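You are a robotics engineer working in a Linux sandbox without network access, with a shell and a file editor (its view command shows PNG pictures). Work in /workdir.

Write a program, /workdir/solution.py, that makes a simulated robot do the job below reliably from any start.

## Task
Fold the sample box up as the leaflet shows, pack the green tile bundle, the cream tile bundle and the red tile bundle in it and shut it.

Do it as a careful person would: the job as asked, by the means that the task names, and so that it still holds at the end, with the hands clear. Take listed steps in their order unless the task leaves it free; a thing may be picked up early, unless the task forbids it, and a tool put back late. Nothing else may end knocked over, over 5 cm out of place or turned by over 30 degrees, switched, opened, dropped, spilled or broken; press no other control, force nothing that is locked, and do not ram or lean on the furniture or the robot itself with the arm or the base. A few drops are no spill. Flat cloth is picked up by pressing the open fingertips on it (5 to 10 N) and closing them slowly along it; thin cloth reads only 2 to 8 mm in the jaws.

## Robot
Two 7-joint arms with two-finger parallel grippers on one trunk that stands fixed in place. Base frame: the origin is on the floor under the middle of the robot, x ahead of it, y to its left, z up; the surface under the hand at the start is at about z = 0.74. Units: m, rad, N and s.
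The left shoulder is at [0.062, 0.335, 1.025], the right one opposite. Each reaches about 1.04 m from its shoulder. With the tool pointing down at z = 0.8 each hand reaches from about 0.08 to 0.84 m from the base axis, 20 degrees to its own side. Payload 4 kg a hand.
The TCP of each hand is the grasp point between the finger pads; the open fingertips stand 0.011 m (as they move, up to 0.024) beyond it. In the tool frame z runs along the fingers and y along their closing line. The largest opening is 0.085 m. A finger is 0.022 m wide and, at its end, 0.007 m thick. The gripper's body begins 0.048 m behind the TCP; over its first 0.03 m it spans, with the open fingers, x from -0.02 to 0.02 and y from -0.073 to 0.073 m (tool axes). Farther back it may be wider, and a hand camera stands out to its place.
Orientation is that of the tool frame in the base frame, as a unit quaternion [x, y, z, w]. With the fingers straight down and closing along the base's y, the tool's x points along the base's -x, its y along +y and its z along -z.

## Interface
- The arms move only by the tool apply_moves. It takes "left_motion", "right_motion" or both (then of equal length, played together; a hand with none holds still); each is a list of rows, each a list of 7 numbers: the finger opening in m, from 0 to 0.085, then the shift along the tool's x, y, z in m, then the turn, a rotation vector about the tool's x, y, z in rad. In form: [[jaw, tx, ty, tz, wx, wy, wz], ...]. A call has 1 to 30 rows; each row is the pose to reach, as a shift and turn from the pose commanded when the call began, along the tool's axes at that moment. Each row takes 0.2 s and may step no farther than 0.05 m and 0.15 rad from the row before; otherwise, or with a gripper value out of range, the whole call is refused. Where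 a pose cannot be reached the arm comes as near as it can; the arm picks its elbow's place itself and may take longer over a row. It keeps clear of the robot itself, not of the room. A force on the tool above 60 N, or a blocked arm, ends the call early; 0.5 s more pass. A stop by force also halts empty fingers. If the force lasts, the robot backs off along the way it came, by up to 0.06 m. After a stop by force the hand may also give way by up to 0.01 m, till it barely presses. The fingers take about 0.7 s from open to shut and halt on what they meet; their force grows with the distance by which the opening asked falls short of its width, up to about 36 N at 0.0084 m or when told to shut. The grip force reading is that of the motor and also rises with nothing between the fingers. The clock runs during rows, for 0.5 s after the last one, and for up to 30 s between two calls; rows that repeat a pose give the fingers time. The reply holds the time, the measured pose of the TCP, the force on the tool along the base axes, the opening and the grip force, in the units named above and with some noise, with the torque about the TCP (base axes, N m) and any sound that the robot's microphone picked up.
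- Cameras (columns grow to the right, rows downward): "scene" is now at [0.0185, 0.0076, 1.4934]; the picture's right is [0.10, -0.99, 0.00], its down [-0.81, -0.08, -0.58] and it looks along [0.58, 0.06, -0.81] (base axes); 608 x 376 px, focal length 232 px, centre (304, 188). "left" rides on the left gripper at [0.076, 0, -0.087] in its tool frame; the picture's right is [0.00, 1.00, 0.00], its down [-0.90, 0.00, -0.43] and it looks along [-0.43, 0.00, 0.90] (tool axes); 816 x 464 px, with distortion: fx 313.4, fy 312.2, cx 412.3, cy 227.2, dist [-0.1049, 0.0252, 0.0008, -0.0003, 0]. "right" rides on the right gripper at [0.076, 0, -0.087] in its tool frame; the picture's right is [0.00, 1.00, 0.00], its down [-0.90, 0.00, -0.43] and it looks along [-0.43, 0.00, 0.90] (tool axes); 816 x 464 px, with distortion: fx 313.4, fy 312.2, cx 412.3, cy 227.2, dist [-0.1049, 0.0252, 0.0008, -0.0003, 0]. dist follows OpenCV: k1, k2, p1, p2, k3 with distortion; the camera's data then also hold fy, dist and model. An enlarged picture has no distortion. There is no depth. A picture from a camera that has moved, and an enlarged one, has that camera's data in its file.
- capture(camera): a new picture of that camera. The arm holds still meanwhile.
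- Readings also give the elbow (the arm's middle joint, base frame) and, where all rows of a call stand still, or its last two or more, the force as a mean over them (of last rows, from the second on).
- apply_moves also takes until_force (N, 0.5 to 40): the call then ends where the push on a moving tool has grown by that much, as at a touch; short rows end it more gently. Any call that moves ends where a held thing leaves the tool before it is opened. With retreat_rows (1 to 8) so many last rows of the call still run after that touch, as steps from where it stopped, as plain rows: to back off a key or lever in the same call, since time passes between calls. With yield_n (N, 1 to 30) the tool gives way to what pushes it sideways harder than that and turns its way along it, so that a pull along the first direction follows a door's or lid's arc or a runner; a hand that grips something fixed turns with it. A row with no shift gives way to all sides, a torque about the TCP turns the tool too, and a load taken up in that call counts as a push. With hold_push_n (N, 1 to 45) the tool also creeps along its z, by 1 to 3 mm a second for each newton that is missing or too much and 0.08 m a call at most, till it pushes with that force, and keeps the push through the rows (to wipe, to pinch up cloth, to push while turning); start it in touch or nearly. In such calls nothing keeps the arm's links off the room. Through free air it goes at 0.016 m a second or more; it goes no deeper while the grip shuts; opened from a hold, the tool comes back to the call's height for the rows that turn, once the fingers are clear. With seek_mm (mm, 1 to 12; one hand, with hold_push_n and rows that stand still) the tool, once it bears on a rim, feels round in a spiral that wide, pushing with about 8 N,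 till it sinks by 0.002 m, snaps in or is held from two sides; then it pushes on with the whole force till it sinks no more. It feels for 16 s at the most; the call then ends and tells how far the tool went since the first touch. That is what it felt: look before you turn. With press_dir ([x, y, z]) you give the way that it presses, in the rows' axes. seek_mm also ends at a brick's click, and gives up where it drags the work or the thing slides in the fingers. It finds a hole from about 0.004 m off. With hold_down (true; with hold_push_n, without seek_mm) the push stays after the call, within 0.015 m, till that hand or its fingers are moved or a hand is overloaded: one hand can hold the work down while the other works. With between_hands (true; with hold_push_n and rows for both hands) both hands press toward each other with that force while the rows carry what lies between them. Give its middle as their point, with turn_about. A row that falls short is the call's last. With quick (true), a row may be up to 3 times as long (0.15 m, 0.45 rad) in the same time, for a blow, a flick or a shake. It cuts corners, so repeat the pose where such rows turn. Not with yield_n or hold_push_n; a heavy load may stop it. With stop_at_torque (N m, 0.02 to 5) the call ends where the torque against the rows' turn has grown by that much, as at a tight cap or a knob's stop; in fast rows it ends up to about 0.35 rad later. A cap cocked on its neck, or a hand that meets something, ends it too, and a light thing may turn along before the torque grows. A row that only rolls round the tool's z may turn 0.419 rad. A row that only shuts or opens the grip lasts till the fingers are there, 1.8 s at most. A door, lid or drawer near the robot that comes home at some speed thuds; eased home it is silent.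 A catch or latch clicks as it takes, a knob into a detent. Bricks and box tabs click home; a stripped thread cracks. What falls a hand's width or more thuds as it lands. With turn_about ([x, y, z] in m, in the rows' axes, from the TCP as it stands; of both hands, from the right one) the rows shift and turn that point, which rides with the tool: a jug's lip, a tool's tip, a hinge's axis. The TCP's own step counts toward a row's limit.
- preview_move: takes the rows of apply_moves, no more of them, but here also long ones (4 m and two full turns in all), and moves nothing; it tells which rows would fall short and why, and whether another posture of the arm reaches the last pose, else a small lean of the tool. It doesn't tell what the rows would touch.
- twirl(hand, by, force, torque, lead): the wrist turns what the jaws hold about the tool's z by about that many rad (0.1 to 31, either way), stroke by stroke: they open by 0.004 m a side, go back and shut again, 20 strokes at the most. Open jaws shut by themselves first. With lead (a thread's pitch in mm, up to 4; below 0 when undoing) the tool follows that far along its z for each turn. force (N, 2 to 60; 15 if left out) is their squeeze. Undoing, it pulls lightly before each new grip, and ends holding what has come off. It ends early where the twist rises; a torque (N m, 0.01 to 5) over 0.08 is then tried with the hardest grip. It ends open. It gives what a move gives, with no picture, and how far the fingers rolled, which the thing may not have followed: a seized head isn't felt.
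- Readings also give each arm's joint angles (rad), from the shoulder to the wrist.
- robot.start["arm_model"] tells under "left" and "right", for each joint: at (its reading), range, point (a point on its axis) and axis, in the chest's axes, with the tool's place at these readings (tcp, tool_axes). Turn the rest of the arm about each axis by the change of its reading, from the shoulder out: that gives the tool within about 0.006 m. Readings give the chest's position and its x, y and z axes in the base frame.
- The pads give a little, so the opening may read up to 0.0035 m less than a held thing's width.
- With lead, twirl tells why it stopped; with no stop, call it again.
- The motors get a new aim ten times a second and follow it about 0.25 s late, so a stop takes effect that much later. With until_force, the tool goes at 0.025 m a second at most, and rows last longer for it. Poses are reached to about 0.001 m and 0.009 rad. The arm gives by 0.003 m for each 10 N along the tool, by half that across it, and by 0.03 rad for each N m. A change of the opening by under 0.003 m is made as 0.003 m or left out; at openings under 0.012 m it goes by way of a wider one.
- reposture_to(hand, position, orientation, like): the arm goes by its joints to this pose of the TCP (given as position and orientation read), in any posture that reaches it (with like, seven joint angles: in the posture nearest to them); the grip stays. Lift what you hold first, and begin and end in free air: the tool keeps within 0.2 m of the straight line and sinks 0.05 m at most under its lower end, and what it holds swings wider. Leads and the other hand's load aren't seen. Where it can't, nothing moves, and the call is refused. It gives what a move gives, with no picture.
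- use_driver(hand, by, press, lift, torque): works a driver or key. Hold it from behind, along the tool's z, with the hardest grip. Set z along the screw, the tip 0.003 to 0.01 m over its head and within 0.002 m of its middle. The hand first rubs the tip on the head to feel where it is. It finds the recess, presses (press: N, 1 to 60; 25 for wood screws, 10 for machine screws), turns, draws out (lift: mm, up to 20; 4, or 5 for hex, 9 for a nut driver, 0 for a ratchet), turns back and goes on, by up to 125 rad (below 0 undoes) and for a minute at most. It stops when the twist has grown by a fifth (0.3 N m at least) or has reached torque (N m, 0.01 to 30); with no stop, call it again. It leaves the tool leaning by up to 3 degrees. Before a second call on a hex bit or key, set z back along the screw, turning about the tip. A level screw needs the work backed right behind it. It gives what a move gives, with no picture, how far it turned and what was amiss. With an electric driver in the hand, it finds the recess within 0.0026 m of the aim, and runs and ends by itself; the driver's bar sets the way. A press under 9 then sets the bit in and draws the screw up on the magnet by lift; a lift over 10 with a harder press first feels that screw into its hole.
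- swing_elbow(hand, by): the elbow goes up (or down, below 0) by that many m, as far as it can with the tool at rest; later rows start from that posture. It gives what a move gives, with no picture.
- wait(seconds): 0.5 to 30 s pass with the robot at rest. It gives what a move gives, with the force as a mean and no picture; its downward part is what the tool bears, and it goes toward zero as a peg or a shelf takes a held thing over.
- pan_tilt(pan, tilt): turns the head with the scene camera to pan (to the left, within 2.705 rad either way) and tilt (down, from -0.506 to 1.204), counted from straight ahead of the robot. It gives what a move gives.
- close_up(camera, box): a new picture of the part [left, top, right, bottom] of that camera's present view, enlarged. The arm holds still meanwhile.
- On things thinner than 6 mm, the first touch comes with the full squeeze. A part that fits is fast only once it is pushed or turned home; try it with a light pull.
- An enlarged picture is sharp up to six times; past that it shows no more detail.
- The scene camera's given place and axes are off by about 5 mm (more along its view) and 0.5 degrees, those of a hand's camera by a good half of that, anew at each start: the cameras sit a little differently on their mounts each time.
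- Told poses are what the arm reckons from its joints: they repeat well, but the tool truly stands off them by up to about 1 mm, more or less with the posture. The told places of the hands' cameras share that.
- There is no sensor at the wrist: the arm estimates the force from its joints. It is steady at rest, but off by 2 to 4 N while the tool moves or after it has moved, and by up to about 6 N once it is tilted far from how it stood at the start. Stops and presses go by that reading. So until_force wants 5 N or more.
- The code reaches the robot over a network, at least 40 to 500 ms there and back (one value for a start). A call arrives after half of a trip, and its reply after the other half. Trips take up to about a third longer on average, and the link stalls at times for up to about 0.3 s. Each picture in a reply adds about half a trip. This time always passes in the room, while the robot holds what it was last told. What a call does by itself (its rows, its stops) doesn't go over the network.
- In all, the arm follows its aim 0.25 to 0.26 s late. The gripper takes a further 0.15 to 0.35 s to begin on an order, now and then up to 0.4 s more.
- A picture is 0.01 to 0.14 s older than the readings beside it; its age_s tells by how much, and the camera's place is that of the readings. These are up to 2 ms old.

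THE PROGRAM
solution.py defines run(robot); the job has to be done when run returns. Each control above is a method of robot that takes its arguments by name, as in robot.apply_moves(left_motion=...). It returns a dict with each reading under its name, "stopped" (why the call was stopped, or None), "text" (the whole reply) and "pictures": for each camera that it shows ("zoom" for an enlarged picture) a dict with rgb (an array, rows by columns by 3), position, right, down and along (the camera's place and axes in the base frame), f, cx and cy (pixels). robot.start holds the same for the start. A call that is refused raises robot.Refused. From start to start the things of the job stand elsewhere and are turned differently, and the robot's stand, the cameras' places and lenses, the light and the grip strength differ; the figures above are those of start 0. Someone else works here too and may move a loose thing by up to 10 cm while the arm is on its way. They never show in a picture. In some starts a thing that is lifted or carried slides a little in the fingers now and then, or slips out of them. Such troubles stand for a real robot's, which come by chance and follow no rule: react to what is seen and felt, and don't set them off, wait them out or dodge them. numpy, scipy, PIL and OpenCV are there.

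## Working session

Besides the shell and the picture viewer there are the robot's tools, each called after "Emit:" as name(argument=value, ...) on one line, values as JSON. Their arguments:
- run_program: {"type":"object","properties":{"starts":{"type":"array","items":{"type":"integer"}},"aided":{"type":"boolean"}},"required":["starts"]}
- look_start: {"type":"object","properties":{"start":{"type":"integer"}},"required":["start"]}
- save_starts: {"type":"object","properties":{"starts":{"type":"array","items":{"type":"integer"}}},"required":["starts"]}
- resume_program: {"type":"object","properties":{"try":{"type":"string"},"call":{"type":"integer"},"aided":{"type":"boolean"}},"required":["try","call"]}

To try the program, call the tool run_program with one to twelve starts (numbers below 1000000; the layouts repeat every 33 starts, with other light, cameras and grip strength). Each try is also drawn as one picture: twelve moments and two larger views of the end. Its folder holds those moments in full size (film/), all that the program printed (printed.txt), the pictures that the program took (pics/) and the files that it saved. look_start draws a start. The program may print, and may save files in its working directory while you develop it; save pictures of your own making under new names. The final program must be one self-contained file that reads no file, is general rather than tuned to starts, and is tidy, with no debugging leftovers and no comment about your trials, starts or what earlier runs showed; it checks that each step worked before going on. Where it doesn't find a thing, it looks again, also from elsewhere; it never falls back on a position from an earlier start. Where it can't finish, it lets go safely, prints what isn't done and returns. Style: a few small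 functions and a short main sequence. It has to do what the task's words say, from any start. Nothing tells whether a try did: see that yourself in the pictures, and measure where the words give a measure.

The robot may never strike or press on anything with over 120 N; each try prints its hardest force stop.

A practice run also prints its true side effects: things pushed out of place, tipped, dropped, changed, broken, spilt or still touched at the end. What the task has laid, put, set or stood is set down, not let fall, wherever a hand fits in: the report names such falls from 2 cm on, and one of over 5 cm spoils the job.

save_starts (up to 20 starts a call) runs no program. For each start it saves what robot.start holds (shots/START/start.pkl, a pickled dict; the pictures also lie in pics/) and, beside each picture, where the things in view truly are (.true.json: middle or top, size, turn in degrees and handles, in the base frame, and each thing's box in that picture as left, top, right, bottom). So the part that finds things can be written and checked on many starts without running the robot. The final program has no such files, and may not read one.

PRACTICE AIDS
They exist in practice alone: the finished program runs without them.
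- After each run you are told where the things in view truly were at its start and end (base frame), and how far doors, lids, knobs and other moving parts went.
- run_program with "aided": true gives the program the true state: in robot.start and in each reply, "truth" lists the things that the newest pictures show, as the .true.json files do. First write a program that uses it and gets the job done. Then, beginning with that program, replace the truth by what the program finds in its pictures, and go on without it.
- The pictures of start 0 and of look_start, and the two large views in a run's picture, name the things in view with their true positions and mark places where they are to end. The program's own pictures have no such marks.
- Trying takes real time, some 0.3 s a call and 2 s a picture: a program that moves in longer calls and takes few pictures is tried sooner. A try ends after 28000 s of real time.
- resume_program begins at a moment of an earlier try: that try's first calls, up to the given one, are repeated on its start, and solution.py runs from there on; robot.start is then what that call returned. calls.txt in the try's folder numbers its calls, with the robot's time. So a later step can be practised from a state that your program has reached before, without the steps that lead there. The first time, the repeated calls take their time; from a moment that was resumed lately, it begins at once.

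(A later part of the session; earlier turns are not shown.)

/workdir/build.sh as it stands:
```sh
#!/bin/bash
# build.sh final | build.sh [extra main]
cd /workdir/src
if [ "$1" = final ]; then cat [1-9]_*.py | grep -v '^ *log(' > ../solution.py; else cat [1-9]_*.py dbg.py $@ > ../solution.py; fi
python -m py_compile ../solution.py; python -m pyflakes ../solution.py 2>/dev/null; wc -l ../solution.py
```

```bash
cd /workdir; cat src/4_fold.py; cat src/dbg.py; cat dev/sum.sh
```

```text
# ---------------------------------------------------------------- Folding the tray


def ramp(box, out, edge, angle):
    """A slanting finger whose flank carries a panel's edge, and whose tip pushes the panel once that is steep."""
    slant, lean = (0.42, 0.42) if out @ A < 0 else (0.2, 0.62)
    along = unit(-slant * out - lean * B - UP)
    flank = unit(-out - along * np.dot(-out, along))
    tip = edge - 16 * rising(out, max(angle, 90 - np.degrees(np.arctan(slant)))) - 2.5 * rising(out, angle)
    return box.pose(tip - 11 * flank, along, A)


def side_ramp(box, side, angle):
    out = side * A
    return ramp(box, out, out * SIDE_HINGE + 50 * B + HALF * UP + WALL * rising(out, angle), angle)


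def start_far_side(arms, box):
    """Holds the far side down and lifts the rest of the blank, so that the far side stays raised a little."""
    front, back = hands(box)

    def lifting(angle):
        hinge = A * SIDE_HINGE + 50 * B + HALF * UP + 2 * SIDE_HINGE * rising(-A, angle)
        return ramp(box, -A, hinge + WALL * rising(-A, 1.27 * angle), 1.27 * angle)

    press(arms, front, box, (104, -30, 2 * HALF), camera=unit(A - 0.5 * B))
    ready = lifting(0).moved(box.axes @ (-16 * A))
    arms.go(back, ready.raised(100), ready)
    box = box.shifted(A * (feel(arms, back, lifting(0).moved(box.axes @ (-6 * A)), box.axes @ A, 26) - 3.5))
    arms.go(back, *map(lifting, np.arange(2.5, 56, 2.5)))
    log(arms, "up")
    arms.wait(4)
    arms.go(back, *map(lifting, np.arange(52, 7, -4)), lifting(4).moved(box.axes @ (-8 * A)), ready.moved(box.axes @ (-6 * A)))
    release(arms, front)
    log(arms, "far side started")
    return box


def fold_side(arms, box, side):
    """Folds a side far over and holds it there a while, since card springs back by about two fifths."""
    back = hands(box)[1]
    start, over = (0, 158) if side < 0 else (14, 162)
    first = side_ramp(box, side, start)
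    ready = first.moved(box.axes @ (20 * side * A))
    if side > 0:
        arms.go(back, ready.raised(110), ready.raised(30))
    arms.go(back, ready)
    if side < 0:
        box = box.shifted(A * (feel(arms, back, first.moved(box.axes @ (-6 * A)), box.axes @ A, 28) - 3.5))
    arms.go(back, side_ramp(box, side, start), step=6)
    arms.go(back, *[side_ramp(box, side, angle) for angle in np.linspace(start + 4, over, 36)])
    log(arms, "over")
    arms.wait(12)
    arms.go(back, *[side_ramp(box, side, angle) for angle in range(150, 69, -10)],
            side_ramp(box, side, 70).moved(box.axes @ (6 * side * A)))
    lift_clear(arms, back)
    log(arms, "side")
    return box


def fold_sides(arms, box):
    """Stands both sides up; returns the box's place as the finger felt it."""
    front = hands(box)[0]
    box = start_far_side(arms, box)
    press(arms, front, box, (0, -50, 2 * HALF), camera=unit(A - 0.5 * B))
    box = fold_side(arms, box, -1)
    fold_side(arms, box, 1)
    release(arms, front, 110)
    arms.go(front, box.pose([0, -160, 110]))
    return box


def side_grip(box, side, angle=90.0):
    up = rising(side * A, angle)
    return box.pose(side * SIDE_HINGE * A + 50 * B + 18 * up, unit(-0.25 * B - up), B)


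def hold_side(arms, box, side):
    """Takes a side between the fingers, which keeps it upright and holds the box."""
    back = hands(box)[1]
    grip = side_grip(box, side)
    pinch(arms, back, grip.opened(44).raised(100), grip, "side")
    arms.go(back, grip.moved(-2 * UP))


def fold_ear(arms, box, side, end):
    """Pushes an ear at the front (-1) or back (1) round past its place."""
    hand = hands(box)[end > 0]
    out, ahead = side * A, end * B

    def pushing(angle, away=0.0):
        along = ahead * cos(angle) - out * sin(angle)
        normal = out * cos(angle) + ahead * sin(angle)
        half = 11 * abs(normal @ A) + 10 * abs(normal @ B) + HALF
        hinge = out * SIDE_HINGE + ahead * EAR_HINGE
        return box.pose(hinge + 38 * along + (half + away) * normal + 18 * UP, unit(-0.35 * ahead - UP), A)

    arms.go(hand, pushing(-35, 8).raised(100), pushing(-35, 8))
    arms.go(hand, *map(pushing, np.linspace(-25, 150, 17)))
    arms.wait(10)
    log(arms, "ear over")
    arms.go(hand, *map(pushing, range(135, 79, -15)), pushing(70, 6))
    lift_clear(arms, hand, height=100)
    log(arms, "ear")


def fold_front_ears(arms, box):
    """Turns both front ears in; the near side stays held."""
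    hold_side(arms, box, 1)
    fold_ear(arms, box, 1, -1)
    let_go(arms, hands(box)[1])
    hold_side(arms, box, -1)
    fold_ear(arms, box, -1, -1)


def scooping(box, end, length, angle, lift=0.0, a=0.0):
    """A flat-lying finger under the free edge of the panels that reach out from one end of the floor."""
    out = end * B
    along, top = -rising(out, 30), rising(out, 120)
    edge = a * A + out * END_HINGE + lift * UP + length * rising(out, angle)
    return box.pose(edge - 17 * rising(out, max(angle, 30)) + 7 * along - 12.5 * top, along, A)


def swing_up(arms, box, end, length, held, height, a):
    """One hand lifts the box till the other gets under an end of it, sets it down, and the other swings that end up."""
    hand, holder = hands(box)[::-1] if end > 0 else hands(box)
    arms.go(holder, held, held.moved(height * UP), step=8)
    log(arms, "lifted")
    under = scooping(box, end, length, 0, 44, a)
    ready = under.moved(box.axes @ (45 * end * B))
    arms.go(hand, ready.raised(110), ready)
    arms.go(hand, under, step=10)
    lifts = np.linspace(44, -2, 11)
    angles = np.degrees(np.arcsin((44 - lifts) / length))
    arms.move({holder: [held.moved(np.interp(lift, [-2, 44], [-2, height]) * UP) for lift in lifts],
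               hand: [scooping(box, end, length, angle, lift, a) for angle, lift in zip(angles, lifts)]})
    log(arms, "lowered")
    arms.go(hand, *[scooping(box, end, length, angle, 0, a * min(1, (86 - angle) / 40))
                    for angle in np.linspace(angles[-1], 86, 24)])
    log(arms, "raised")


def straddling(box, inner, tilt, jaw):
    """The hand leaning back over the front wall, with its inner fingertip at a point (b, z)."""
    across = B * cos(tilt) + UP * sin(tilt)
    return box.pose(np.r_[0, inner] - across * jaw / 2, B * sin(tilt) - UP * cos(tilt), A, jaw)


def roll_over(arms, box):
    """One finger backs the front wall while the other rolls the inner wall over the ears and down."""
    front = hands(box)[0]
    arms.go(front, *[straddling(box, (-89 + 34 * sin(a), 54 + 23 * cos(a)), 58 - a / 6, min(47, 15 + 0.7 * a))
                     for a in range(0, 91, 15)], step=4)
    log(arms, "top")
    for droop in range(10, 61, 10):
        reach = np.interp(droop, [20, 60], [26, 42])
        inner = (np.array([0, -79.6, 52.5]) + reach * rising(B, -droop) + HALF * rising(B, 90 - droop))[1:]
        tilt = np.interp(droop, [0, 60], [42, 0])
        arms.go(front, straddling(box, inner, tilt, (inner[0] + 87.9) / cos(tilt)), step=4)
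    log(arms, "drooped")


def lock_front(arms, box):
    """Rocks the inner wall up against the front wall and presses its tabs into their slots, till they click."""
    front = hands(box)[0]
    for jaw, z, tilt in ((30, 7, 0), (26, 7, 0), (22, 7.5, 1), (18, 8.5, 3), (14, 9.5, 5), (11, 10, 7)):
        arms.go(front, straddling(box, (jaw - 87.9, z), tilt, jaw), step=4)
    for _ in range(6):
        for tilt in (8, 0):
            arms.go(front, *[straddling(box, (-82.9, 9), tilt, 0)] * 4)
        log(arms, f"squeezed {arms.width(front):.1f}")
        if arms.width(front) < 11:
            break
    else:
        raise Trouble("the inner wall does not come up against the front wall")
    let_go(arms, front, 40, 72)
    log(arms, "free")
    press(arms, front, box, (0, -82, WALL + 2 * HALF), depth=13)
    log(arms, "pressed")
    release(arms, front, 72)
    if not arms.clicks:
        raise Trouble("the front wall's tabs have not clicked into their slots")


def fold_front(arms, box):
    swing_up(arms, box, -1, 106.5, side_grip(box, -1, 82), 64, -45)
    arms.go(hands(box)[1], side_grip(box, -1).moved(-2 * UP), turn=0.06)
    roll_over(arms, box)
    lock_front(arms, box)


def fold_back(arms, box):
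    """Holds the box by its front wall, turns the back ears in and raises the back wall with the lid."""
    front, back = hands(box)
    hold = box.pose([0, -83, 20])
    pinch(arms, front, hold.opened(40).raised(72), hold, "front wall", 9.6)
    let_go(arms, back)
    fold_ear(arms, box, 1, 1)
    fold_ear(arms, box, -1, 1)
    length = WALL + LID + FLAP
    swing_up(arms, box, 1, length, hold, 60, 0)
    arms.go(back, *[scooping(box, 1, length, angle) for angle in (90, 93, 95)])
    arms.wait(10)
    arms.go(back, *[scooping(box, 1, length, angle) for angle in range(90, 29, -4)], scooping(box, 1, length + 43, 25))
    log(arms, "back wall")


# ---------------------------------------------------------------- Folding and shutting the lid

LID_REST = 33.0


def on_lid(slope, distance):
    """A point on the middle line of the back wall and lid, when both rise at one slope; distance is from the lid's hinge."""
    return END_HINGE * B + HALF * UP + (WALL + distance) * rising(B, slope)


def wing_way(side, slope, angle):
    return side * A * cos(angle) + rising(B, slope + 90) * sin(angle)


def twist(arms, hand, what, there, back):
    """Pinches a panel of the lid, turns it through some grips, and eases it back through others."""
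    pinch(arms, hand, there[0].opened(OPEN).back(100), there[0], what)
    arms.go(hand, *there)
    arms.wait(3)
    free = back[-1].opened(26)
    arms.go(hand, *back, free, free, free, free, free.back(100))
    log(arms, what)


def crease_wing(arms, box, side):
    def grip(angle):
        out = wing_way(side, LID_REST, angle)
        return box.pose(on_lid(LID_REST, 127) + side * WING_HINGE * A + 30 * out, -rising(B, LID_REST), side * out)

    twist(arms, hands(box)[1], "wing", [*map(grip, np.linspace(0, 90, 13))], [*map(grip, np.linspace(85, 55, 5))])


def crease_flap(arms, box):
    """Folds the flap and lays the lid down with it. The flap is left springy: it is what keeps the lid shut."""
    def grip(slope, angle):
        out = rising(B, slope + angle)
        return box.pose(on_lid(slope, LID) + 18 * out, -out, A)

    twist(arms, hands(box)[1], "flap", [grip(*step) for step in np.linspace((LID_REST, 0), (0, 100), 15)],
          [grip(0, angle) for angle in np.linspace(95, 60, 5)])


def overfold_wing(arms, box, side):
    """Presses a wing over onto the lid, so that it stands upright by itself afterwards."""
    back = hands(box)[1]
    out = side * A

    def pushing(angle):
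        edge = on_lid(0, 95) + out * WING_HINGE + (WING - 2) * rising(out, angle)
        return box.pose(edge - 14 * rising(out, max(angle, 90)) + 11 * out, unit(-0.15 * B - UP), A)

    ready = pushing(40).moved(box.axes @ (12 * out))
    arms.go(back, ready.raised(100), ready)
    arms.go(back, *map(pushing, np.linspace(44, 160, 28)))
    log(arms, "over")
    arms.wait(12)
    arms.go(back, *map(pushing, range(150, 69, -10)), pushing(70).moved(box.axes @ (6 * out)))
    lift_clear(arms, back)
    log(arms, "wing")


def fold_lid_edges(arms, box):
    front = hands(box)[0]
    crease_wing(arms, box, 1)
    crease_wing(arms, box, -1)
    crease_flap(arms, box)
    let_go(arms, front)
    press(arms, front, box, on_lid(0, 14) + 4 * UP, along=unit(0.55 * B - UP), depth=10)
    overfold_wing(arms, box, 1)
    overfold_wing(arms, box, -1)
    release(arms, front, 110)


def touching(box, spot, normal):
    """The front hand, lying low, with its fingertips on a face."""
    along, top = -rising(-B, 35), rising(-B, 125)
    return box.pose(spot + 6.5 * abs(normal @ top) * normal, along, A)


def front_stop(box):
    return touching(box, 45 * UP - (END_HINGE + HALF) * B, -B)


def flap_push(box, lid, angle):
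    normal = rising(B, lid + angle)
    hinge = on_lid(90, 0) + LID * rising(B, 90 + lid)
    return touching(box, hinge + np.interp(angle, [60, 100], [30, 24]) * rising(B, 90 + lid + angle) + HALF * normal, normal)


def lid_push(box, lid, wall=90.0, distance=60.0, jaw=72.0):
    """One finger on the lid; as the lid comes down, the other one comes to stand behind the back wall."""
    normal = rising(B, wall + lid - 90)
    spot = on_lid(wall, 0) + distance * rising(B, wall + lid) + HALF * normal
    span = spot - (on_lid(wall, 0) + HALF * B - 12 * UP)
    slope = max(30, np.degrees(np.arctan2(-span[1], span[2])))
    top, jaw = rising(B, slope + 90), min(jaw, np.linalg.norm(span))
    return box.pose(spot + max(0, -6.5 * normal @ top) * normal - jaw / 2 * top, -rising(B, slope), A, jaw)


def raise_lid(arms, box):
    """Lifts the lid by a wing, so that it stays high enough for a finger to get under it."""
    back = hands(box)[1]
    side = 1 if box.origin[0] < 460 else -1

    def grip(slope):
        along, out = rising(B, slope), wing_way(side, slope, 95)
        return box.pose(on_lid(slope, 85) + side * WING_HINGE * A + 22 * out, -along * cos(42) - out * sin(42), out)

    pinch(arms, back, grip(0).opened(36).raised(120), grip(0), "wing")
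    arms.go(back, *map(grip, range(4, 81, 4)))
    arms.wait(10)
    free = grip(32).opened(24)
    arms.go(back, *map(grip, range(76, 31, -4)), free, free, free, free, free.moved(90 * UP))
    log(arms, "lid raised")


def swing_lid_over(arms, box):
    """Pushes the lid up and over till the wings have started down between the sides."""
    back = hands(box)[1]
    ready = scooping(box, 1, 275, 9)
    arms.go(back, ready.raised(260), ready, *[scooping(box, 1, 216, angle) for angle in range(12, 77, 4)])
    log(arms, "lid up")
    arms.go(back, *[lid_push(box, 0, *step) for step in np.linspace((79, 140, 0), (90, 60, 72), 9)],
            *[lid_push(box, lid) for lid in range(3, 58, 3)])
    log(arms, "lid over")


def tuck_flap(arms, box):
    """Bends the flap back with one hand while the other lowers the lid, till the flap is behind the front wall."""
    front, back = hands(box)
    arms.go(front, front_stop(box).back(15), flap_push(box, 64, 40).back(30))
    arms.go(back, *[lid_push(box, lid) for lid in (60, 63, 66)])
    arms.go(front, *[flap_push(box, 64, angle) for angle in np.linspace(45, 116, 16)])
    log(arms, "flap bent")
    arms.move({back: [lid_push(box, lid) for lid in (69, 72, 75, 77, 79, 81, 82)],
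               front: [flap_push(box, lid, 116) for lid in (67, 70, 72, 74, 75, 76, 77)]})
    log(arms, "flap in")
    arms.go(front, *[flap_push(box, 77, angle) for angle in (108, 100, 92)], flap_push(box, 76, 80).back(15),
            front_stop(box).back(15), front_stop(box))


def press_lid_home(arms, box):
    """Presses the lid level; if something holds it up, eases it back and returns False."""
    back = hands(box)[1]
    for lids in ((83, 85), (87, 89, 91, 93)):
        arms.go(back, *[lid_push(box, lid) for lid in lids])
        log(arms, f"lid {lids[-1]} short {arms.measured(back).tip[2] - arms.aim[back].tip[2]:.1f}")
        if arms.measured(back).tip[2] - arms.aim[back].tip[2] > 4.5:
            arms.go(back, *[lid_push(box, lid) for lid in range(lids[-1], 56, -3)])
            return False
    arms.wait(10)
    return True


def shut_lid(arms, box):
    front, back = hands(box)
    arms.go(front, front_stop(box).back(20).raised(110), front_stop(box).back(20))
    arms.go(front, front_stop(box), step=8)
    raise_lid(arms, box)
    swing_lid_over(arms, box)
    for _ in range(3):
        tuck_flap(arms, box)
        if press_lid_home(arms, box):
            break
    else:
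        raise Trouble("the lid does not go down")
    arms.go(back, arms.aim[back].moved(box.axes @ (4 * B + 20 * UP)), step=4)
    arms.go(front, front_stop(box).back(60))
    step_aside(arms, *SIDE)
    log(arms, f"shut, slope {lid_slope(arms.look('scene'), box)}")
    if lid_slope(arms.look("scene"), box) > 10:
        raise Trouble("the lid has not stayed shut")


# ---------------------------------------------------------------- The job


def give_up(arms):
    """Sets down or lets go of whatever the hands hold and lifts them clear."""
    for hand in SIDE:
        try:
            if arms.aim[hand].jaw < TILE - 5 < arms.width(hand):
                set_down(arms, hand, arms.aim[hand].raised(7))
            else:
                let_go(arms, hand, max(30.0, arms.aim[hand].jaw), 200)
        except (Trouble, arms.robot.Refused) as trouble:
            print(f"The {hand} hand could not be taken clear: {trouble}")


def run(robot):
    arms = Arms(robot)
    left_to_do = ["folding the box", "packing the tile bundles", "shutting the lid"]
    try:
        table = Table(arms)
        box = fold_sides(arms, lay_out_blank(arms, table))
        fold_front_ears(arms, box)
        fold_front(arms, box)
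        fold_back(arms, box)
        fold_lid_edges(arms, box)
        left_to_do.pop(0)
        pack_tiles(arms, table, box)
        left_to_do.pop(0)
        shut_lid(arms, box)
        print("The box is folded, packed and shut.")
    except (Trouble, robot.Refused) as trouble:
        give_up(arms)
        print(f"Stopped because {trouble}. Not done: {', '.join(left_to_do)}.")


np.set_printoptions(precision=1, suppress=True, linewidth=200)
SH={'right side':'RS','left side':'LS','front wall':'FW','wall top':'WT','inner wall':'IW','back wall':'BW','lid':'LID','lid flap':'FL','right lid wing':'RW','left lid wing':'LW','right front ear':'RFE','left front ear':'LFE','right back ear':'RBE','left back ear':'LBE'}
LAST={}
def truth(r): return {t['name'].replace('sample box ',''):t for t in r.get('truth',[])}
def notes(r):
    keys=('time_s','left_','right_','chest','head','left joints','right joints')
    return ' | '.join(l for l in r['text'].split('\n') if not l.startswith(keys))
LOGF=[]
def say(*a):
    if not LOGF: LOGF.append(open('log.txt','w'))
    print(*a,file=LOGF[0],flush=True)
def log(arms,tag):
    r=arms.reply
    if tag is False:
        if 'heard' in r['text']: say('   ~',round(r['time_s']),notes(r)[:100])
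        return
    if tag is None: say('   !',round(r['time_s']),notes(r)[:200]); return
    T=truth(r); s=f"{r['time_s']:.0f} {tag}:"
    for k,t in sorted(T.items()):
        if 'now' in t and abs(t['now']-LAST.get(k,0))>1.6: s+=f" {SH[k]}={t['now']:.0f}"; LAST[k]=t['now']
    if 'sample box' in T:
        b=T['sample box']; p=np.array([1000*b['centre'][0],1000*b['centre'][1],(b['yaw']+270)%360-180,b['tilt']])
        if np.abs(p-LAST.get('box',0)).max()>1.4: s+=f" @{p.astype(int)}"; LAST['box']=p
    for n in TILES:
        if n+' tile bundle' in T:
            p=1000*np.array(T[n+' tile bundle']['centre'])
            if np.abs(p-LAST.get(n,0)).max()>3: s+=f" {n}@{p.astype(int)}"; LAST[n]=p
    F=[np.linalg.norm(r[h+'_force']) for h in SIDE]
    if max(F)>7: s+=f" F{F[0]:.0f}/{F[1]:.0f}"
    say(s)

import pickle
def _look(self,camera):
    r=self.robot.capture(camera=camera); pic=r['pictures'][camera]
    try:
        with open(f"look_{self.reply['time_s']:06.1f}_{camera}.pkl",'wb') as f: pickle.dump((dict(pic),r.get('truth')),f)
    except Exception as e: say('no dump',e)
    return pic
Arms.look=_look
#!/bin/bash
# sum.sh NNN : short digest of each log of a batch
for d in /workdir/runs/$1_*; do echo "== $(basename $d): $(tail -1 $d/printed.txt | cut -c1-90)"
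grep -hE "felt|carry|grasped (3|5|6|7)|squeez|short|slope|!|side:|ear:|flap in|slid" $d/log.txt | sed -E 's/the commanded.*//; s/@\[[^]]*\]//g; s/ F[0-9]+\/[0-9]+//; s/stopped in row//; s/the held thing left the tool/left/; s/slid (\([^)]*\)).*/\1/; s/^ *//; s/ +/ /g; s/^[0-9]+ //; s/ [LR][BF]E=-[0-9]+//g' | cut -c1-80 | tr '\n' '|'; echo; done
```

```bash
cd /workdir; ./build.sh; ls runs | tail -8; for d in runs/043_*; do echo == $d; grep -E "back wall|pinched (wing|flap)| wing:| flap:" $d/log.txt | cut -c1-110; done
```

```text
1199 ../solution.py
041_start9
042_start4
043_start14
043_start15
043_start17
043_start18
043_start19
043_start5
== runs/043_start14
440 back wall : LID=-1
449 pinched wing 2.9: BW=34
461 wing: RW=50
469 pinched wing 2.9:
480 wing: LW=50
488 pinched flap 2.9: FL=-0
500 flap: BW=3 FL=56
535 wing: RW=96 F1/14
562 wing: LW=96 F0/14
670 pinched wing 3.3:
== runs/043_start15
428 back wall : LID=-0
435 pinched wing 2.8:
446 wing: BW=35 LW=50
454 pinched wing 2.8:
465 wing: RW=49
472 pinched flap 2.8:
483 flap: BW=3 FL=55
515 wing: LW=94 F13/1
540 wing: RW=95 F14/1
634 pinched wing 2.8:
== runs/043_start17
389 back wall : LID=-0
397 pinched wing 2.7:
408 wing: LW=50
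416 pinched wing 2.7: F7/5
426 wing: RW=50
433 pinched flap 2.7:
445 flap: FL=56
478 wing: LW=95 F14/1
503 wing: RW=96 F15/1
650 pinched wing 2.7:
== runs/043_start18
== runs/043_start19
390 back wall : LID=-0
397 pinched wing 2.7:
408 wing: BW=34 LW=50
415 pinched wing 2.7:
427 wing: RW=50 F7/1
434 pinched flap 2.7: FL=0
447 flap: BW=3 LID=-2 FL=56
481 wing: LW=95 F15/1
508 wing: RW=97 F15/0
624 pinched wing 2.7:
== runs/043_start5
402 back wall : LID=-1
410 pinched wing 2.9:
421 wing: BW=35 RW=50
428 pinched wing 2.9:
439 wing: LW=50
447 pinched flap 2.9: FL=0
459 flap: BW=3 FL=56
494 wing: RW=94 F1/15
521 wing: LW=96 F1/15
663 pinched wing 3.2:
```

Emit:
run_program(starts=[18,33,34,35,40,45,49,51], aided=true)

```text
start 18: the program ran to its end; ended at 658 s after 255 calls; force stops 0; side effects: none; picture: runs/044_start18/film.png
truly, at the start (base frame, m): sample box middle [0.645, 0.087, 0.741], turned -179.0 degrees; green tile bundle middle [0.828, 0.253, 0.749], turned -120.0 degrees; sample box inside top [0.645, 0.085, 0.743], turned -179.0 degrees; cream tile bundle middle [0.798, 0.365, 0.749], turned -137.0 degrees; red tile bundle middle [0.693, -0.38, 0.749], turned -117.0 degrees; sample box right front ear middle [0.537, 0.198, 0.741], turned to -0.0 degrees (shut 90.0, open 0.0); sample box right back ear middle [0.539, -0.026, 0.741], turned to 0.0 degrees (shut 90.0, open 0.0); sample box right lid wing middle [0.551, -0.137, 0.741], turned to 0.0 degrees (shut 90.0, open 0.0); sample box inner wall middle [0.643, 0.256, 0.741], turned to -0.0 degrees (shut 90.0, open 0.0); sample box wall top middle [0.644, 0.228, 0.741], turned to -0.0 degrees (shut 90.0, open 0.0); sample box front wall middle [0.644, 0.199, 0.741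], turned to -0.0 degrees (shut 90.0, open 0.0); sample box right side middle [0.538, 0.085, 0.741], turned to -0.0 degrees (shut 90.0, open 0.0); sample box lid middle [0.648, -0.133, 0.741], turned to 0.0 degrees (shut 90.0, open 0.0); sample box back wall middle [0.646, -0.026, 0.741], turned to -0.0 degrees (shut 90.0, open 0.0); sample box lid flap middle [0.649, -0.235, 0.741], turned to 0.0 degrees (shut 90.0, open 0.0); sample box left front ear middle [0.751, 0.2, 0.741], turned to -0.0 degrees (shut 90.0, open 0.0)
truly, at the end (base frame, m): sample box middle [0.522, 0.071, 0.741], turned 180.0 degrees; green tile bundle middle [0.555, 0.092, 0.752], turned -90.0 degrees; sample box inside top [0.522, 0.07, 0.743], turned 180.0 degrees; cream tile bundle middle [0.496, 0.092, 0.752], turned -180.0 degrees
truly, parts that move: sample box right front ear turns from 90 (shut) to 0 (open) degrees: -0 at the start, -27.9 to 147.2 on the way, 89.6 at the end; sample box right back ear turns from 90 (shut) to 0 (open) degrees: 0 at the start, -27.9 to 145.8 on the way, 89.4 at the end; sample box right lid wing turns from 90 (shut) to 0 (open) degrees: 0 at the start, -0.1 to 157.6 on the way, 93.9 at the end; sample box inner wall turns from 90 (shut) to 0 (open) degrees: -0 at the start, -0 to 108.2 on the way, 91.3 at the end; sample box wall top turns from 90 (shut) to 0 (open) degrees: -0 at the start, -0 to 97.9 on the way, 87.9 at the end; sample box front wall turns from 90 (shut) to 0 (open) degrees: -0 at the start, -0 to 90.6 on the way, 89.4 at the end; sample box right side turns from 90 (shut) to 0 (open) degrees: -0 at the start, -0.1 to 146.7 on the way, 89.5 at the end; sample box lid turns from 90 (shut) to 0 (open) degrees: 0 at the start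, -1.8 to 93.7 on the way, 93.7 at the end
The box is folded, packed and shut.

start 33: the program ran to its end; ended at 650 s after 257 calls; force stops 1, the hardest at 60 N; side effects: sb box flap is still touched; picture: runs/044_start33/film.png
truly, at the start (base frame, m): sample box middle [0.551, 0.044, 0.741], turned 148.0 degrees; green tile bundle middle [0.548, 0.461, 0.749], turned -99.0 degrees; sample box inside top [0.55, 0.042, 0.743], turned 148.0 degrees; cream tile bundle middle [0.664, 0.295, 0.749], turned 109.0 degrees; red tile bundle middle [0.703, -0.345, 0.749], turned -168.0 degrees; sample box right front ear middle [0.519, 0.196, 0.741], turned to -0.0 degrees (shut 90.0, open 0.0); sample box inner wall middle [0.64, 0.188, 0.741], turned to 0.0 degrees (shut 90.0, open 0.0); sample box wall top middle [0.625, 0.164, 0.741], turned to -0.0 degrees (shut 90.0, open 0.0); sample box lid middle [0.436, -0.143, 0.741], turned to 0.0 degrees (shut 90.0, open 0.0); sample box front wall middle [0.61, 0.139, 0.741], turned to -0.0 degrees (shut 90.0, open 0.0); sample box right lid wing middle [0.352, -0.095, 0.741], turned to 0.0 degrees (shut 90.0, open 0.0); sample box left lid wing middle [0.516, -0.196, 0.741], turned to 0.0 degrees (shut 90.0, open 0.0); sample box back wall middle [0.492, -0.052, 0.741], turned to -0.0 degrees (shut 90.0, open 0.0); sample box lid flap middle [0.382, -0.23, 0.741], turned to 0.0 degrees (shut 90.0, open 0.0); sample box right side middle [0.459, 0.1, 0.741], turned to -0.0 degrees (shut 90.0, open 0.0); sample box right back ear middle [0.401, 0.005, 0.741], turned to 0.0 degrees (shut 90.0, open 0.0)
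truly, at the end (base frame, m): sample box middle [0.422, 0.104, 0.741], turned -179.0 degrees; green tile bundle middle [0.447, 0.126, 0.752], turned -90.0 degrees; sample box inside top [0.422, 0.102, 0.743], turned -179.0 degrees; cream tile bundle middle [0.386, 0.124, 0.752], turned 90.0 degrees; red tile bundle middle [0.421, 0.066, 0.752], turned -89.0 degrees; sample box lid flap middle [0.424, -0.055, 0.907], turned to 88.4 degrees (shut 90.0, open 0.0); sample box lid middle [0.424, -0.054, 0.822], turned to 73.2 degrees (shut 90.0, open 0.0); sample box right lid wing middle [0.345, -0.037, 0.831], turned to 87.4 degrees (shut 90.0, open 0.0); sample box left lid wing middle [0.499, -0.035, 0.831], turned to 94.7 degrees (shut 90.0, open 0.0); sample box wall top middle [0.421, 0.187, 0.792], turned to 91.2 degrees (shut 90.0, open 0.0); sample box inner wall middle [0.421, 0.184, 0.767], turned to 88.0 degrees (shut 90.0, open 0.0); sample box front wall middle [0.421, 0.191, 0.767], turned to 89.4 degrees (shut 90.0, open 0.0); sample box left front ear middle [0.473, 0.188, 0.766], turned to 89.6 degrees (shut 90.0, open 0.0); sample box right back ear middle [0.354, -0.006, 0.767], turned to 25.6 degrees (shut 90.0, open 0.0); sample box left back ear middle [0.511, -0.006, 0.767], turned to -13.8 degrees (shut 90.0, open 0.0); sample box back wall middle [0.423, -0.008, 0.742], turned to 2.1 degrees (shut 90.0, open 0.0)
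truly, parts that move: sample box right front ear turns from 90 (shut) to 0 (open) degrees: -0 at the start, -32.4 to 147.1 on the way, 89.6 at the end; sample box inner wall turns from 90 (shut) to 0 (open) degrees: 0 at the start, 0 to 107.6 on the way, 88 at the end; sample box wall top turns from 90 (shut) to 0 (open) degrees: -0 at the start, -0 to 98.1 on the way, 91.2 at the end; sample box lid turns from 90 (shut) to 0 (open) degrees: 0 at the start, -1.8 to 89.1 on the way, 73.2 at the end; sample box front wall turns from 90 (shut) to 0 (open) degrees: -0 at the start, -0 to 90.5 on the way, 89.4 at the end; sample box right lid wing turns from 90 (shut) to 0 (open) degrees: 0 at the start, 0 to 160.8 on the way, 87.4 at the end; sample box left lid wing turns from 90 (shut) to 0 (open) degrees: 0 at the start, -1.2 to 160.8 on the way, 94.7 at the end; sample box back wall turns from 90 (shut) to 0 (open) degrees: -0 at the start, -0 to 18.1 on the way, 2.1 at the end
Stopped because a hand was stopped: stopped in row 10 (right hand): the force on the tool passed its limit at 60 N (the readings are from after the stop); the commanded pose is now the measured one. Not done: shutting the lid.

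start 34: the program ran to its end; ended at 697 s after 282 calls; force stops 0; side effects: none; picture: runs/044_start34/film.png
truly, at the start (base frame, m): sample box middle [0.614, -0.002, 0.741], turned 153.0 degrees; green tile bundle middle [0.511, 0.194, 0.749], turned -178.0 degrees; sample box inside top [0.613, -0.003, 0.743], turned 153.0 degrees; cream tile bundle middle [0.583, 0.326, 0.749], turned -127.0 degrees; red tile bundle middle [0.772, -0.51, 0.749], turned 148.0 degrees; sample box lid middle [0.513, -0.196, 0.741], turned to 0.0 degrees (shut 90.0, open 0.0); sample box lid flap middle [0.466, -0.287, 0.741], turned to 0.0 degrees (shut 90.0, open 0.0); sample box right lid wing middle [0.426, -0.154, 0.741], turned to 0.0 degrees (shut 90.0, open 0.0); sample box left lid wing middle [0.597, -0.244, 0.741], turned to 0.0 degrees (shut 90.0, open 0.0); sample box right front ear middle [0.571, 0.148, 0.741], turned to -0.0 degrees (shut 90.0, open 0.0); sample box back wall middle [0.562, -0.101, 0.741], turned to -0.0 degrees (shut 90.0, open 0.0); sample box right back ear middle [0.468, -0.051, 0.741], turned to 0.0 degrees (shut 90.0, open 0.0); sample box right side middle [0.519, 0.048, 0.741], turned to -0.0 degrees (shut 90.0, open 0.0); sample box left back ear middle [0.658, -0.15, 0.741], turned to 0.0 degrees (shut 90.0, open 0.0); sample box wall top middle [0.679, 0.124, 0.741], turned to -0.0 degrees (shut 90.0, open 0.0); sample box front wall middle [0.666, 0.098, 0.741], turned to -0.0 degrees (shut 90.0, open 0.0)
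truly, at the end (base frame, m): sample box middle [0.523, 0.071, 0.741], turned 180.0 degrees; green tile bundle middle [0.553, 0.093, 0.752], turned 180.0 degrees; sample box inside top [0.523, 0.069, 0.743], turned 180.0 degrees; cream tile bundle middle [0.493, 0.093, 0.752], turned -90.0 degrees
truly, parts that move: sample box lid turns from 90 (shut) to 0 (open) degrees: 0 at the start, -2.1 to 94.6 on the way, 94.6 at the end; sample box lid flap turns from 90 (shut) to 0 (open) degrees: 0 at the start, 0 to 101.5 on the way, 85 at the end; sample box right lid wing turns from 90 (shut) to 0 (open) degrees: 0 at the start, 0 to 160 on the way, 94.8 at the end; sample box left lid wing turns from 90 (shut) to 0 (open) degrees: 0 at the start, -0.2 to 157.7 on the way, 94.1 at the end; sample box right front ear turns from 90 (shut) to 0 (open) degrees: -0 at the start, -27.9 to 147.9 on the way, 89.6 at the end; sample box back wall turns from 90 (shut) to 0 (open) degrees: -0 at the start, -1.7 to 90.5 on the way, 87.7 at the end; sample box right back ear turns from 90 (shut) to 0 (open) degrees: 0 at the start, -27.9 to 147.1 on the way, 89.5 at the end; sample box right side turns from 90 (shut) to 0 (open) degrees: -0 at the start, -0.6 to 146.7 on the way, 89.7 at the end
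The box is folded, packed and shut.

start 35: the program ran to its end; ended at 722 s after 263 calls; force stops 0; side effects: none; picture: runs/044_start35/film.png
truly, at the start (base frame, m): sample box middle [0.612, 0.021, 0.741], turned 45.0 degrees; green tile bundle middle [0.724, 0.412, 0.749], turned -120.0 degrees; sample box inside top [0.61, 0.022, 0.743], turned 45.0 degrees; cream tile bundle middle [0.886, 0.205, 0.749], turned -5.0 degrees; red tile bundle middle [0.734, -0.358, 0.749], turned -16.0 degrees; sample box right lid wing middle [0.524, 0.248, 0.741], turned to 0.0 degrees (shut 90.0, open 0.0); sample box lid middle [0.457, 0.177, 0.741], turned to -0.0 degrees (shut 90.0, open 0.0); sample box lid flap middle [0.385, 0.25, 0.741], turned to -0.0 degrees (shut 90.0, open 0.0); sample box left front ear middle [0.615, -0.134, 0.741], turned to -0.0 degrees (shut 90.0, open 0.0); sample box left side middle [0.535, -0.054, 0.741], turned to 0.0 degrees (shut 90.0, open 0.0); sample box right back ear middle [0.609, 0.176, 0.741], turned to 0.0 degrees (shut 90.0, open 0.0); sample box back wall middle [0.533, 0.101, 0.741], turned to -0.0 degrees (shut 90.0, open 0.0); sample box left lid wing middle [0.386, 0.111, 0.741], turned to 0.0 degrees (shut 90.0, open 0.0); sample box left back ear middle [0.457, 0.025, 0.741], turned to 0.0 degrees (shut 90.0, open 0.0); sample box front wall middle [0.691, -0.059, 0.741], turned to -0.0 degrees (shut 90.0, open 0.0); sample box wall top middle [0.711, -0.079, 0.741], turned to -0.0 degrees (shut 90.0, open 0.0)
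truly, at the end (base frame, m): sample box middle [0.516, -0.071, 0.741], turned 0.0 degrees; green tile bundle middle [0.542, -0.093, 0.752], turned -90.0 degrees; sample box inside top [0.516, -0.069, 0.743], turned 0.0 degrees; cream tile bundle middle [0.482, -0.092, 0.752], turned 0.0 degrees
truly, parts that move: sample box right lid wing turns from 90 (shut) to 0 (open) degrees: 0 at the start, 0 to 159.6 on the way, 95.1 at the end; sample box lid turns from 90 (shut) to 0 (open) degrees: -0 at the start, -2.2 to 94 on the way, 94 at the end; sample box lid flap turns from 90 (shut) to 0 (open) degrees: -0 at the start, -0.1 to 102.3 on the way, 85.8 at the end; sample box left front ear turns from 90 (shut) to 0 (open) degrees: -0 at the start, -28.3 to 144.9 on the way, 89.6 at the end; sample box left side turns from 90 (shut) to 0 (open) degrees: 0 at the start, -0.1 to 146.9 on the way, 89.4 at the end; sample box right back ear turns from 90 (shut) to 0 (open) degrees: 0 at the start, -27.9 to 144.9 on the way, 89.5 at the end; sample box back wall turns from 90 (shut) to 0 (open) degrees: -0 at the start, -1.8 to 90.5 on the way, 87.9 at the end; sample box left lid wing turns from 90 (shut) to 0 (open) degrees: 0 at the start, -0.1 to 160.8 on the way, 94.8 at the end
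The box is folded, packed and shut.

start 40: the program ran to its end; ended at 630 s after 253 calls; force stops 0; side effects: none; picture: runs/044_start40/film.png
truly, at the start (base frame, m): sample box middle [0.57, 0.118, 0.741], turned 177.0 degrees; green tile bundle middle [0.436, 0.445, 0.749], turned -169.0 degrees; sample box inside top [0.57, 0.116, 0.743], turned 177.0 degrees; cream tile bundle middle [0.699, 0.339, 0.749], turned 15.0 degrees; red tile bundle middle [0.713, -0.296, 0.749], turned 161.0 degrees; sample box lid middle [0.558, -0.101, 0.741], turned to 0.0 degrees (shut 90.0, open 0.0); sample box right lid wing middle [0.461, -0.099, 0.741], turned to 0.0 degrees (shut 90.0, open 0.0); sample box back wall middle [0.564, 0.006, 0.741], turned to -0.0 degrees (shut 90.0, open 0.0); sample box lid flap middle [0.552, -0.203, 0.741], turned to 0.0 degrees (shut 90.0, open 0.0); sample box left lid wing middle [0.654, -0.11, 0.741], turned to 0.0 degrees (shut 90.0, open 0.0); sample box right back ear middle [0.457, 0.012, 0.741], turned to 0.0 degrees (shut 90.0, open 0.0); sample box left back ear middle [0.671, 0.0, 0.741], turned to 0.0 degrees (shut 90.0, open 0.0); sample box right side middle [0.463, 0.124, 0.741], turned to -0.0 degrees (shut 90.0, open 0.0); sample box inner wall middle [0.579, 0.287, 0.741], turned to -0.0 degrees (shut 90.0, open 0.0); sample box right front ear middle [0.469, 0.236, 0.741], turned to -0.0 degrees (shut 90.0, open 0.0); sample box left side middle [0.677, 0.112, 0.741], turned to -0.0 degrees (shut 90.0, open 0.0)
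truly, at the end (base frame, m): sample box middle [0.47, 0.07, 0.741], turned -180.0 degrees; green tile bundle middle [0.5, 0.092, 0.752], turned -180.0 degrees; sample box inside top [0.47, 0.068, 0.743], turned -180.0 degrees; cream tile bundle middle [0.44, 0.092, 0.752], turned 0.0 degrees
truly, parts that move: sample box lid turns from 90 (shut) to 0 (open) degrees: 0 at the start, -2.2 to 94.6 on the way, 94.6 at the end; sample box right lid wing turns from 90 (shut) to 0 (open) degrees: 0 at the start, 0 to 160.7 on the way, 94.7 at the end; sample box back wall turns from 90 (shut) to 0 (open) degrees: -0 at the start, -0.4 to 90.5 on the way, 87.7 at the end; sample box lid flap turns from 90 (shut) to 0 (open) degrees: 0 at the start, 0 to 100 on the way, 85.1 at the end; sample box left lid wing turns from 90 (shut) to 0 (open) degrees: 0 at the start, -0.1 to 158.8 on the way, 94.7 at the end; sample box right back ear turns from 90 (shut) to 0 (open) degrees: 0 at the start, -31.9 to 146.6 on the way, 89.5 at the end; sample box left back ear turns from 90 (shut) to 0 (open) degrees: 0 at the start, -27.9 to 146.3 on the way, 89.5 at the end; sample box right side turns from 90 (shut) to 0 (open) degrees: -0 at the start, -0.6 to 147.7 on the way, 89.7 at the end
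The box is folded, packed and shut.

start 45: the program ran to its end; ended at 670 s after 266 calls; force stops 0; side effects: none; picture: runs/044_start45/film.png
truly, at the start (base frame, m): sample box middle [0.619, 0.043, 0.741], turned 166.0 degrees; green tile bundle middle [0.478, 0.22, 0.749], turned 88.0 degrees; sample box inside top [0.619, 0.041, 0.743], turned 166.0 degrees; cream tile bundle middle [0.836, 0.133, 0.749], turned 24.0 degrees; red tile bundle middle [0.546, -0.407, 0.749], turned -147.0 degrees; sample box lid flap middle [0.543, -0.27, 0.741], turned to 0.0 degrees (shut 90.0, open 0.0); sample box right lid wing middle [0.472, -0.151, 0.741], turned to 0.0 degrees (shut 90.0, open 0.0); sample box lid middle [0.567, -0.17, 0.741], turned to 0.0 degrees (shut 90.0, open 0.0); sample box left lid wing middle [0.661, -0.196, 0.741], turned to 0.0 degrees (shut 90.0, open 0.0); sample box right back ear middle [0.489, -0.041, 0.741], turned to 0.0 degrees (shut 90.0, open 0.0); sample box back wall middle [0.593, -0.066, 0.741], turned to -0.0 degrees (shut 90.0, open 0.0); sample box right front ear middle [0.542, 0.177, 0.741], turned to -0.0 degrees (shut 90.0, open 0.0); sample box right side middle [0.515, 0.068, 0.741], turned to -0.0 degrees (shut 90.0, open 0.0); sample box left back ear middle [0.697, -0.091, 0.741], turned to 0.0 degrees (shut 90.0, open 0.0); sample box front wall middle [0.645, 0.152, 0.741], turned to -0.0 degrees (shut 90.0, open 0.0); sample box wall top middle [0.652, 0.18, 0.741], turned to -0.0 degrees (shut 90.0, open 0.0)
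truly, at the end (base frame, m): sample box middle [0.525, 0.071, 0.741], turned -180.0 degrees; green tile bundle middle [0.557, 0.092, 0.752], turned 90.0 degrees; sample box inside top [0.525, 0.069, 0.743], turned -180.0 degrees; cream tile bundle middle [0.496, 0.092, 0.752], turned 0.0 degrees
truly, parts that move: sample box lid flap turns from 90 (shut) to 0 (open) degrees: 0 at the start, 0 to 100.9 on the way, 86.5 at the end; sample box right lid wing turns from 90 (shut) to 0 (open) degrees: 0 at the start, -0.1 to 161.9 on the way, 94.6 at the end; sample box lid turns from 90 (shut) to 0 (open) degrees: 0 at the start, -2.1 to 93.3 on the way, 93.3 at the end; sample box left lid wing turns from 90 (shut) to 0 (open) degrees: 0 at the start, 0 to 157.6 on the way, 94 at the end; sample box right back ear turns from 90 (shut) to 0 (open) degrees: 0 at the start, -28.5 to 145.7 on the way, 89.4 at the end; sample box back wall turns from 90 (shut) to 0 (open) degrees: -0 at the start, -1.7 to 90.5 on the way, 87.6 at the end; sample box right front ear turns from 90 (shut) to 0 (open) degrees: -0 at the start, -28.6 to 147.6 on the way, 89.6 at the end; sample box right side turns from 90 (shut) to 0 (open) degrees: -0 at the start, -0.3 to 147 on the way, 89.5 at the end
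The box is folded, packed and shut.

start 49: the program ran to its end; ended at 686 s after 262 calls; force stops 0; side effects: none; picture: runs/044_start49/film.png
truly, at the start (base frame, m): sample box middle [0.541, -0.052, 0.741], turned 148.0 degrees; green tile bundle middle [0.442, 0.212, 0.749], turned 180.0 degrees; sample box inside top [0.54, -0.053, 0.743], turned 148.0 degrees; cream tile bundle middle [0.772, 0.146, 0.749], turned -135.0 degrees; red tile bundle middle [0.592, -0.457, 0.749], turned 126.0 degrees; sample box left lid wing middle [0.505, -0.292, 0.741], turned to 0.0 degrees (shut 90.0, open 0.0); sample box lid middle [0.425, -0.238, 0.741], turned to -0.0 degrees (shut 90.0, open 0.0); sample box back wall middle [0.481, -0.147, 0.741], turned to -0.0 degrees (shut 90.0, open 0.0); sample box left back ear middle [0.572, -0.203, 0.741], turned to 0.0 degrees (shut 90.0, open 0.0); sample box right front ear middle [0.509, 0.1, 0.741], turned to -0.0 degrees (shut 90.0, open 0.0); sample box lid flap middle [0.371, -0.325, 0.741], turned to 0.0 degrees (shut 90.0, open 0.0); sample box right lid wing middle [0.341, -0.189, 0.741], turned to 0.0 degrees (shut 90.0, open 0.0); sample box right back ear middle [0.391, -0.09, 0.741], turned to 0.0 degrees (shut 90.0, open 0.0); sample box left side middle [0.632, -0.108, 0.741], turned to -0.0 degrees (shut 90.0, open 0.0); sample box right side middle [0.45, 0.005, 0.741], turned to -0.0 degrees (shut 90.0, open 0.0); sample box front wall middle [0.6, 0.044, 0.741], turned to -0.0 degrees (shut 90.0, open 0.0)
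truly, at the end (base frame, m): sample box middle [0.463, 0.07, 0.741], turned -180.0 degrees; green tile bundle middle [0.497, 0.092, 0.752], turned -180.0 degrees; sample box inside top [0.463, 0.069, 0.743], turned -180.0 degrees; cream tile bundle middle [0.435, 0.092, 0.752], turned -90.0 degrees
truly, parts that move: sample box left lid wing turns from 90 (shut) to 0 (open) degrees: 0 at the start, 0 to 157.8 on the way, 94.1 at the end; sample box lid turns from 90 (shut) to 0 (open) degrees: -0 at the start, -2.5 to 93.8 on the way, 93.8 at the end; sample box back wall turns from 90 (shut) to 0 (open) degrees: -0 at the start, -0 to 90.5 on the way, 88 at the end; sample box left back ear turns from 90 (shut) to 0 (open) degrees: 0 at the start, -27.9 to 147 on the way, 89.5 at the end; sample box right front ear turns from 90 (shut) to 0 (open) degrees: -0 at the start, -27.9 to 148.1 on the way, 89.6 at the end; sample box lid flap turns from 90 (shut) to 0 (open) degrees: 0 at the start, 0 to 100 on the way, 86 at the end; sample box right lid wing turns from 90 (shut) to 0 (open) degrees: 0 at the start, -0.2 to 160.7 on the way, 94.7 at the end; sample box right back ear turns from 90 (shut) to 0 (open) degrees: 0 at the start, -27.9 to 146.3 on the way, 89.5 at the end
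The box is folded, packed and shut.

start 51: the program ran to its end; ended at 657 s after 267 calls; force stops 0; side effects: none; picture: runs/044_start51/film.png
truly, at the start (base frame, m): sample box middle [0.645, 0.087, 0.741], turned -179.0 degrees; green tile bundle middle [0.828, 0.253, 0.749], turned -120.0 degrees; sample box inside top [0.645, 0.085, 0.743], turned -179.0 degrees; cream tile bundle middle [0.798, 0.365, 0.749], turned -137.0 degrees; red tile bundle middle [0.693, -0.38, 0.749], turned -117.0 degrees; sample box right front ear middle [0.537, 0.198, 0.741], turned to -0.0 degrees (shut 90.0, open 0.0); sample box inner wall middle [0.643, 0.256, 0.741], turned to -0.0 degrees (shut 90.0, open 0.0); sample box right lid wing middle [0.551, -0.137, 0.741], turned to 0.0 degrees (shut 90.0, open 0.0); sample box wall top middle [0.644, 0.228, 0.741], turned to -0.0 degrees (shut 90.0, open 0.0); sample box front wall middle [0.644, 0.199, 0.741], turned to -0.0 degrees (shut 90.0, open 0.0); sample box right side middle [0.538, 0.085, 0.741], turned to -0.0 degrees (shut 90.0, open 0.0); sample box right back ear middle [0.539, -0.026, 0.741], turned to 0.0 degrees (shut 90.0, open 0.0); sample box lid middle [0.648, -0.133, 0.741], turned to 0.0 degrees (shut 90.0, open 0.0); sample box back wall middle [0.646, -0.026, 0.741], turned to -0.0 degrees (shut 90.0, open 0.0); sample box lid flap middle [0.649, -0.235, 0.741], turned to 0.0 degrees (shut 90.0, open 0.0); sample box left front ear middle [0.751, 0.2, 0.741], turned to -0.0 degrees (shut 90.0, open 0.0)
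truly, at the end (base frame, m): sample box middle [0.533, 0.071, 0.741], turned 180.0 degrees; green tile bundle middle [0.562, 0.093, 0.752], turned -90.0 degrees; sample box inside top [0.533, 0.069, 0.743], turned 180.0 degrees; cream tile bundle middle [0.501, 0.092, 0.752], turned -180.0 degrees
truly, parts that move: sample box right front ear turns from 90 (shut) to 0 (open) degrees: -0 at the start, -38.9 to 146.4 on the way, 89.6 at the end; sample box inner wall turns from 90 (shut) to 0 (open) degrees: -0 at the start, -0 to 108.1 on the way, 91.8 at the end; sample box right lid wing turns from 90 (shut) to 0 (open) degrees: 0 at the start, 0 to 159.9 on the way, 94.6 at the end; sample box wall top turns from 90 (shut) to 0 (open) degrees: -0 at the start, -0 to 98.3 on the way, 87.4 at the end; sample box front wall turns from 90 (shut) to 0 (open) degrees: -0 at the start, -0 to 90.6 on the way, 89.4 at the end; sample box right side turns from 90 (shut) to 0 (open) degrees: -0 at the start, -0.2 to 149.3 on the way, 89.8 at the end; sample box right back ear turns from 90 (shut) to 0 (open) degrees: 0 at the start, -38.8 to 146 on the way, 89.5 at the end; sample box lid turns from 90 (shut) to 0 (open) degrees: 0 at the start, -1.8 to 94.6 on the way, 94.6 at the end
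The box is folded, packed and shut.
```

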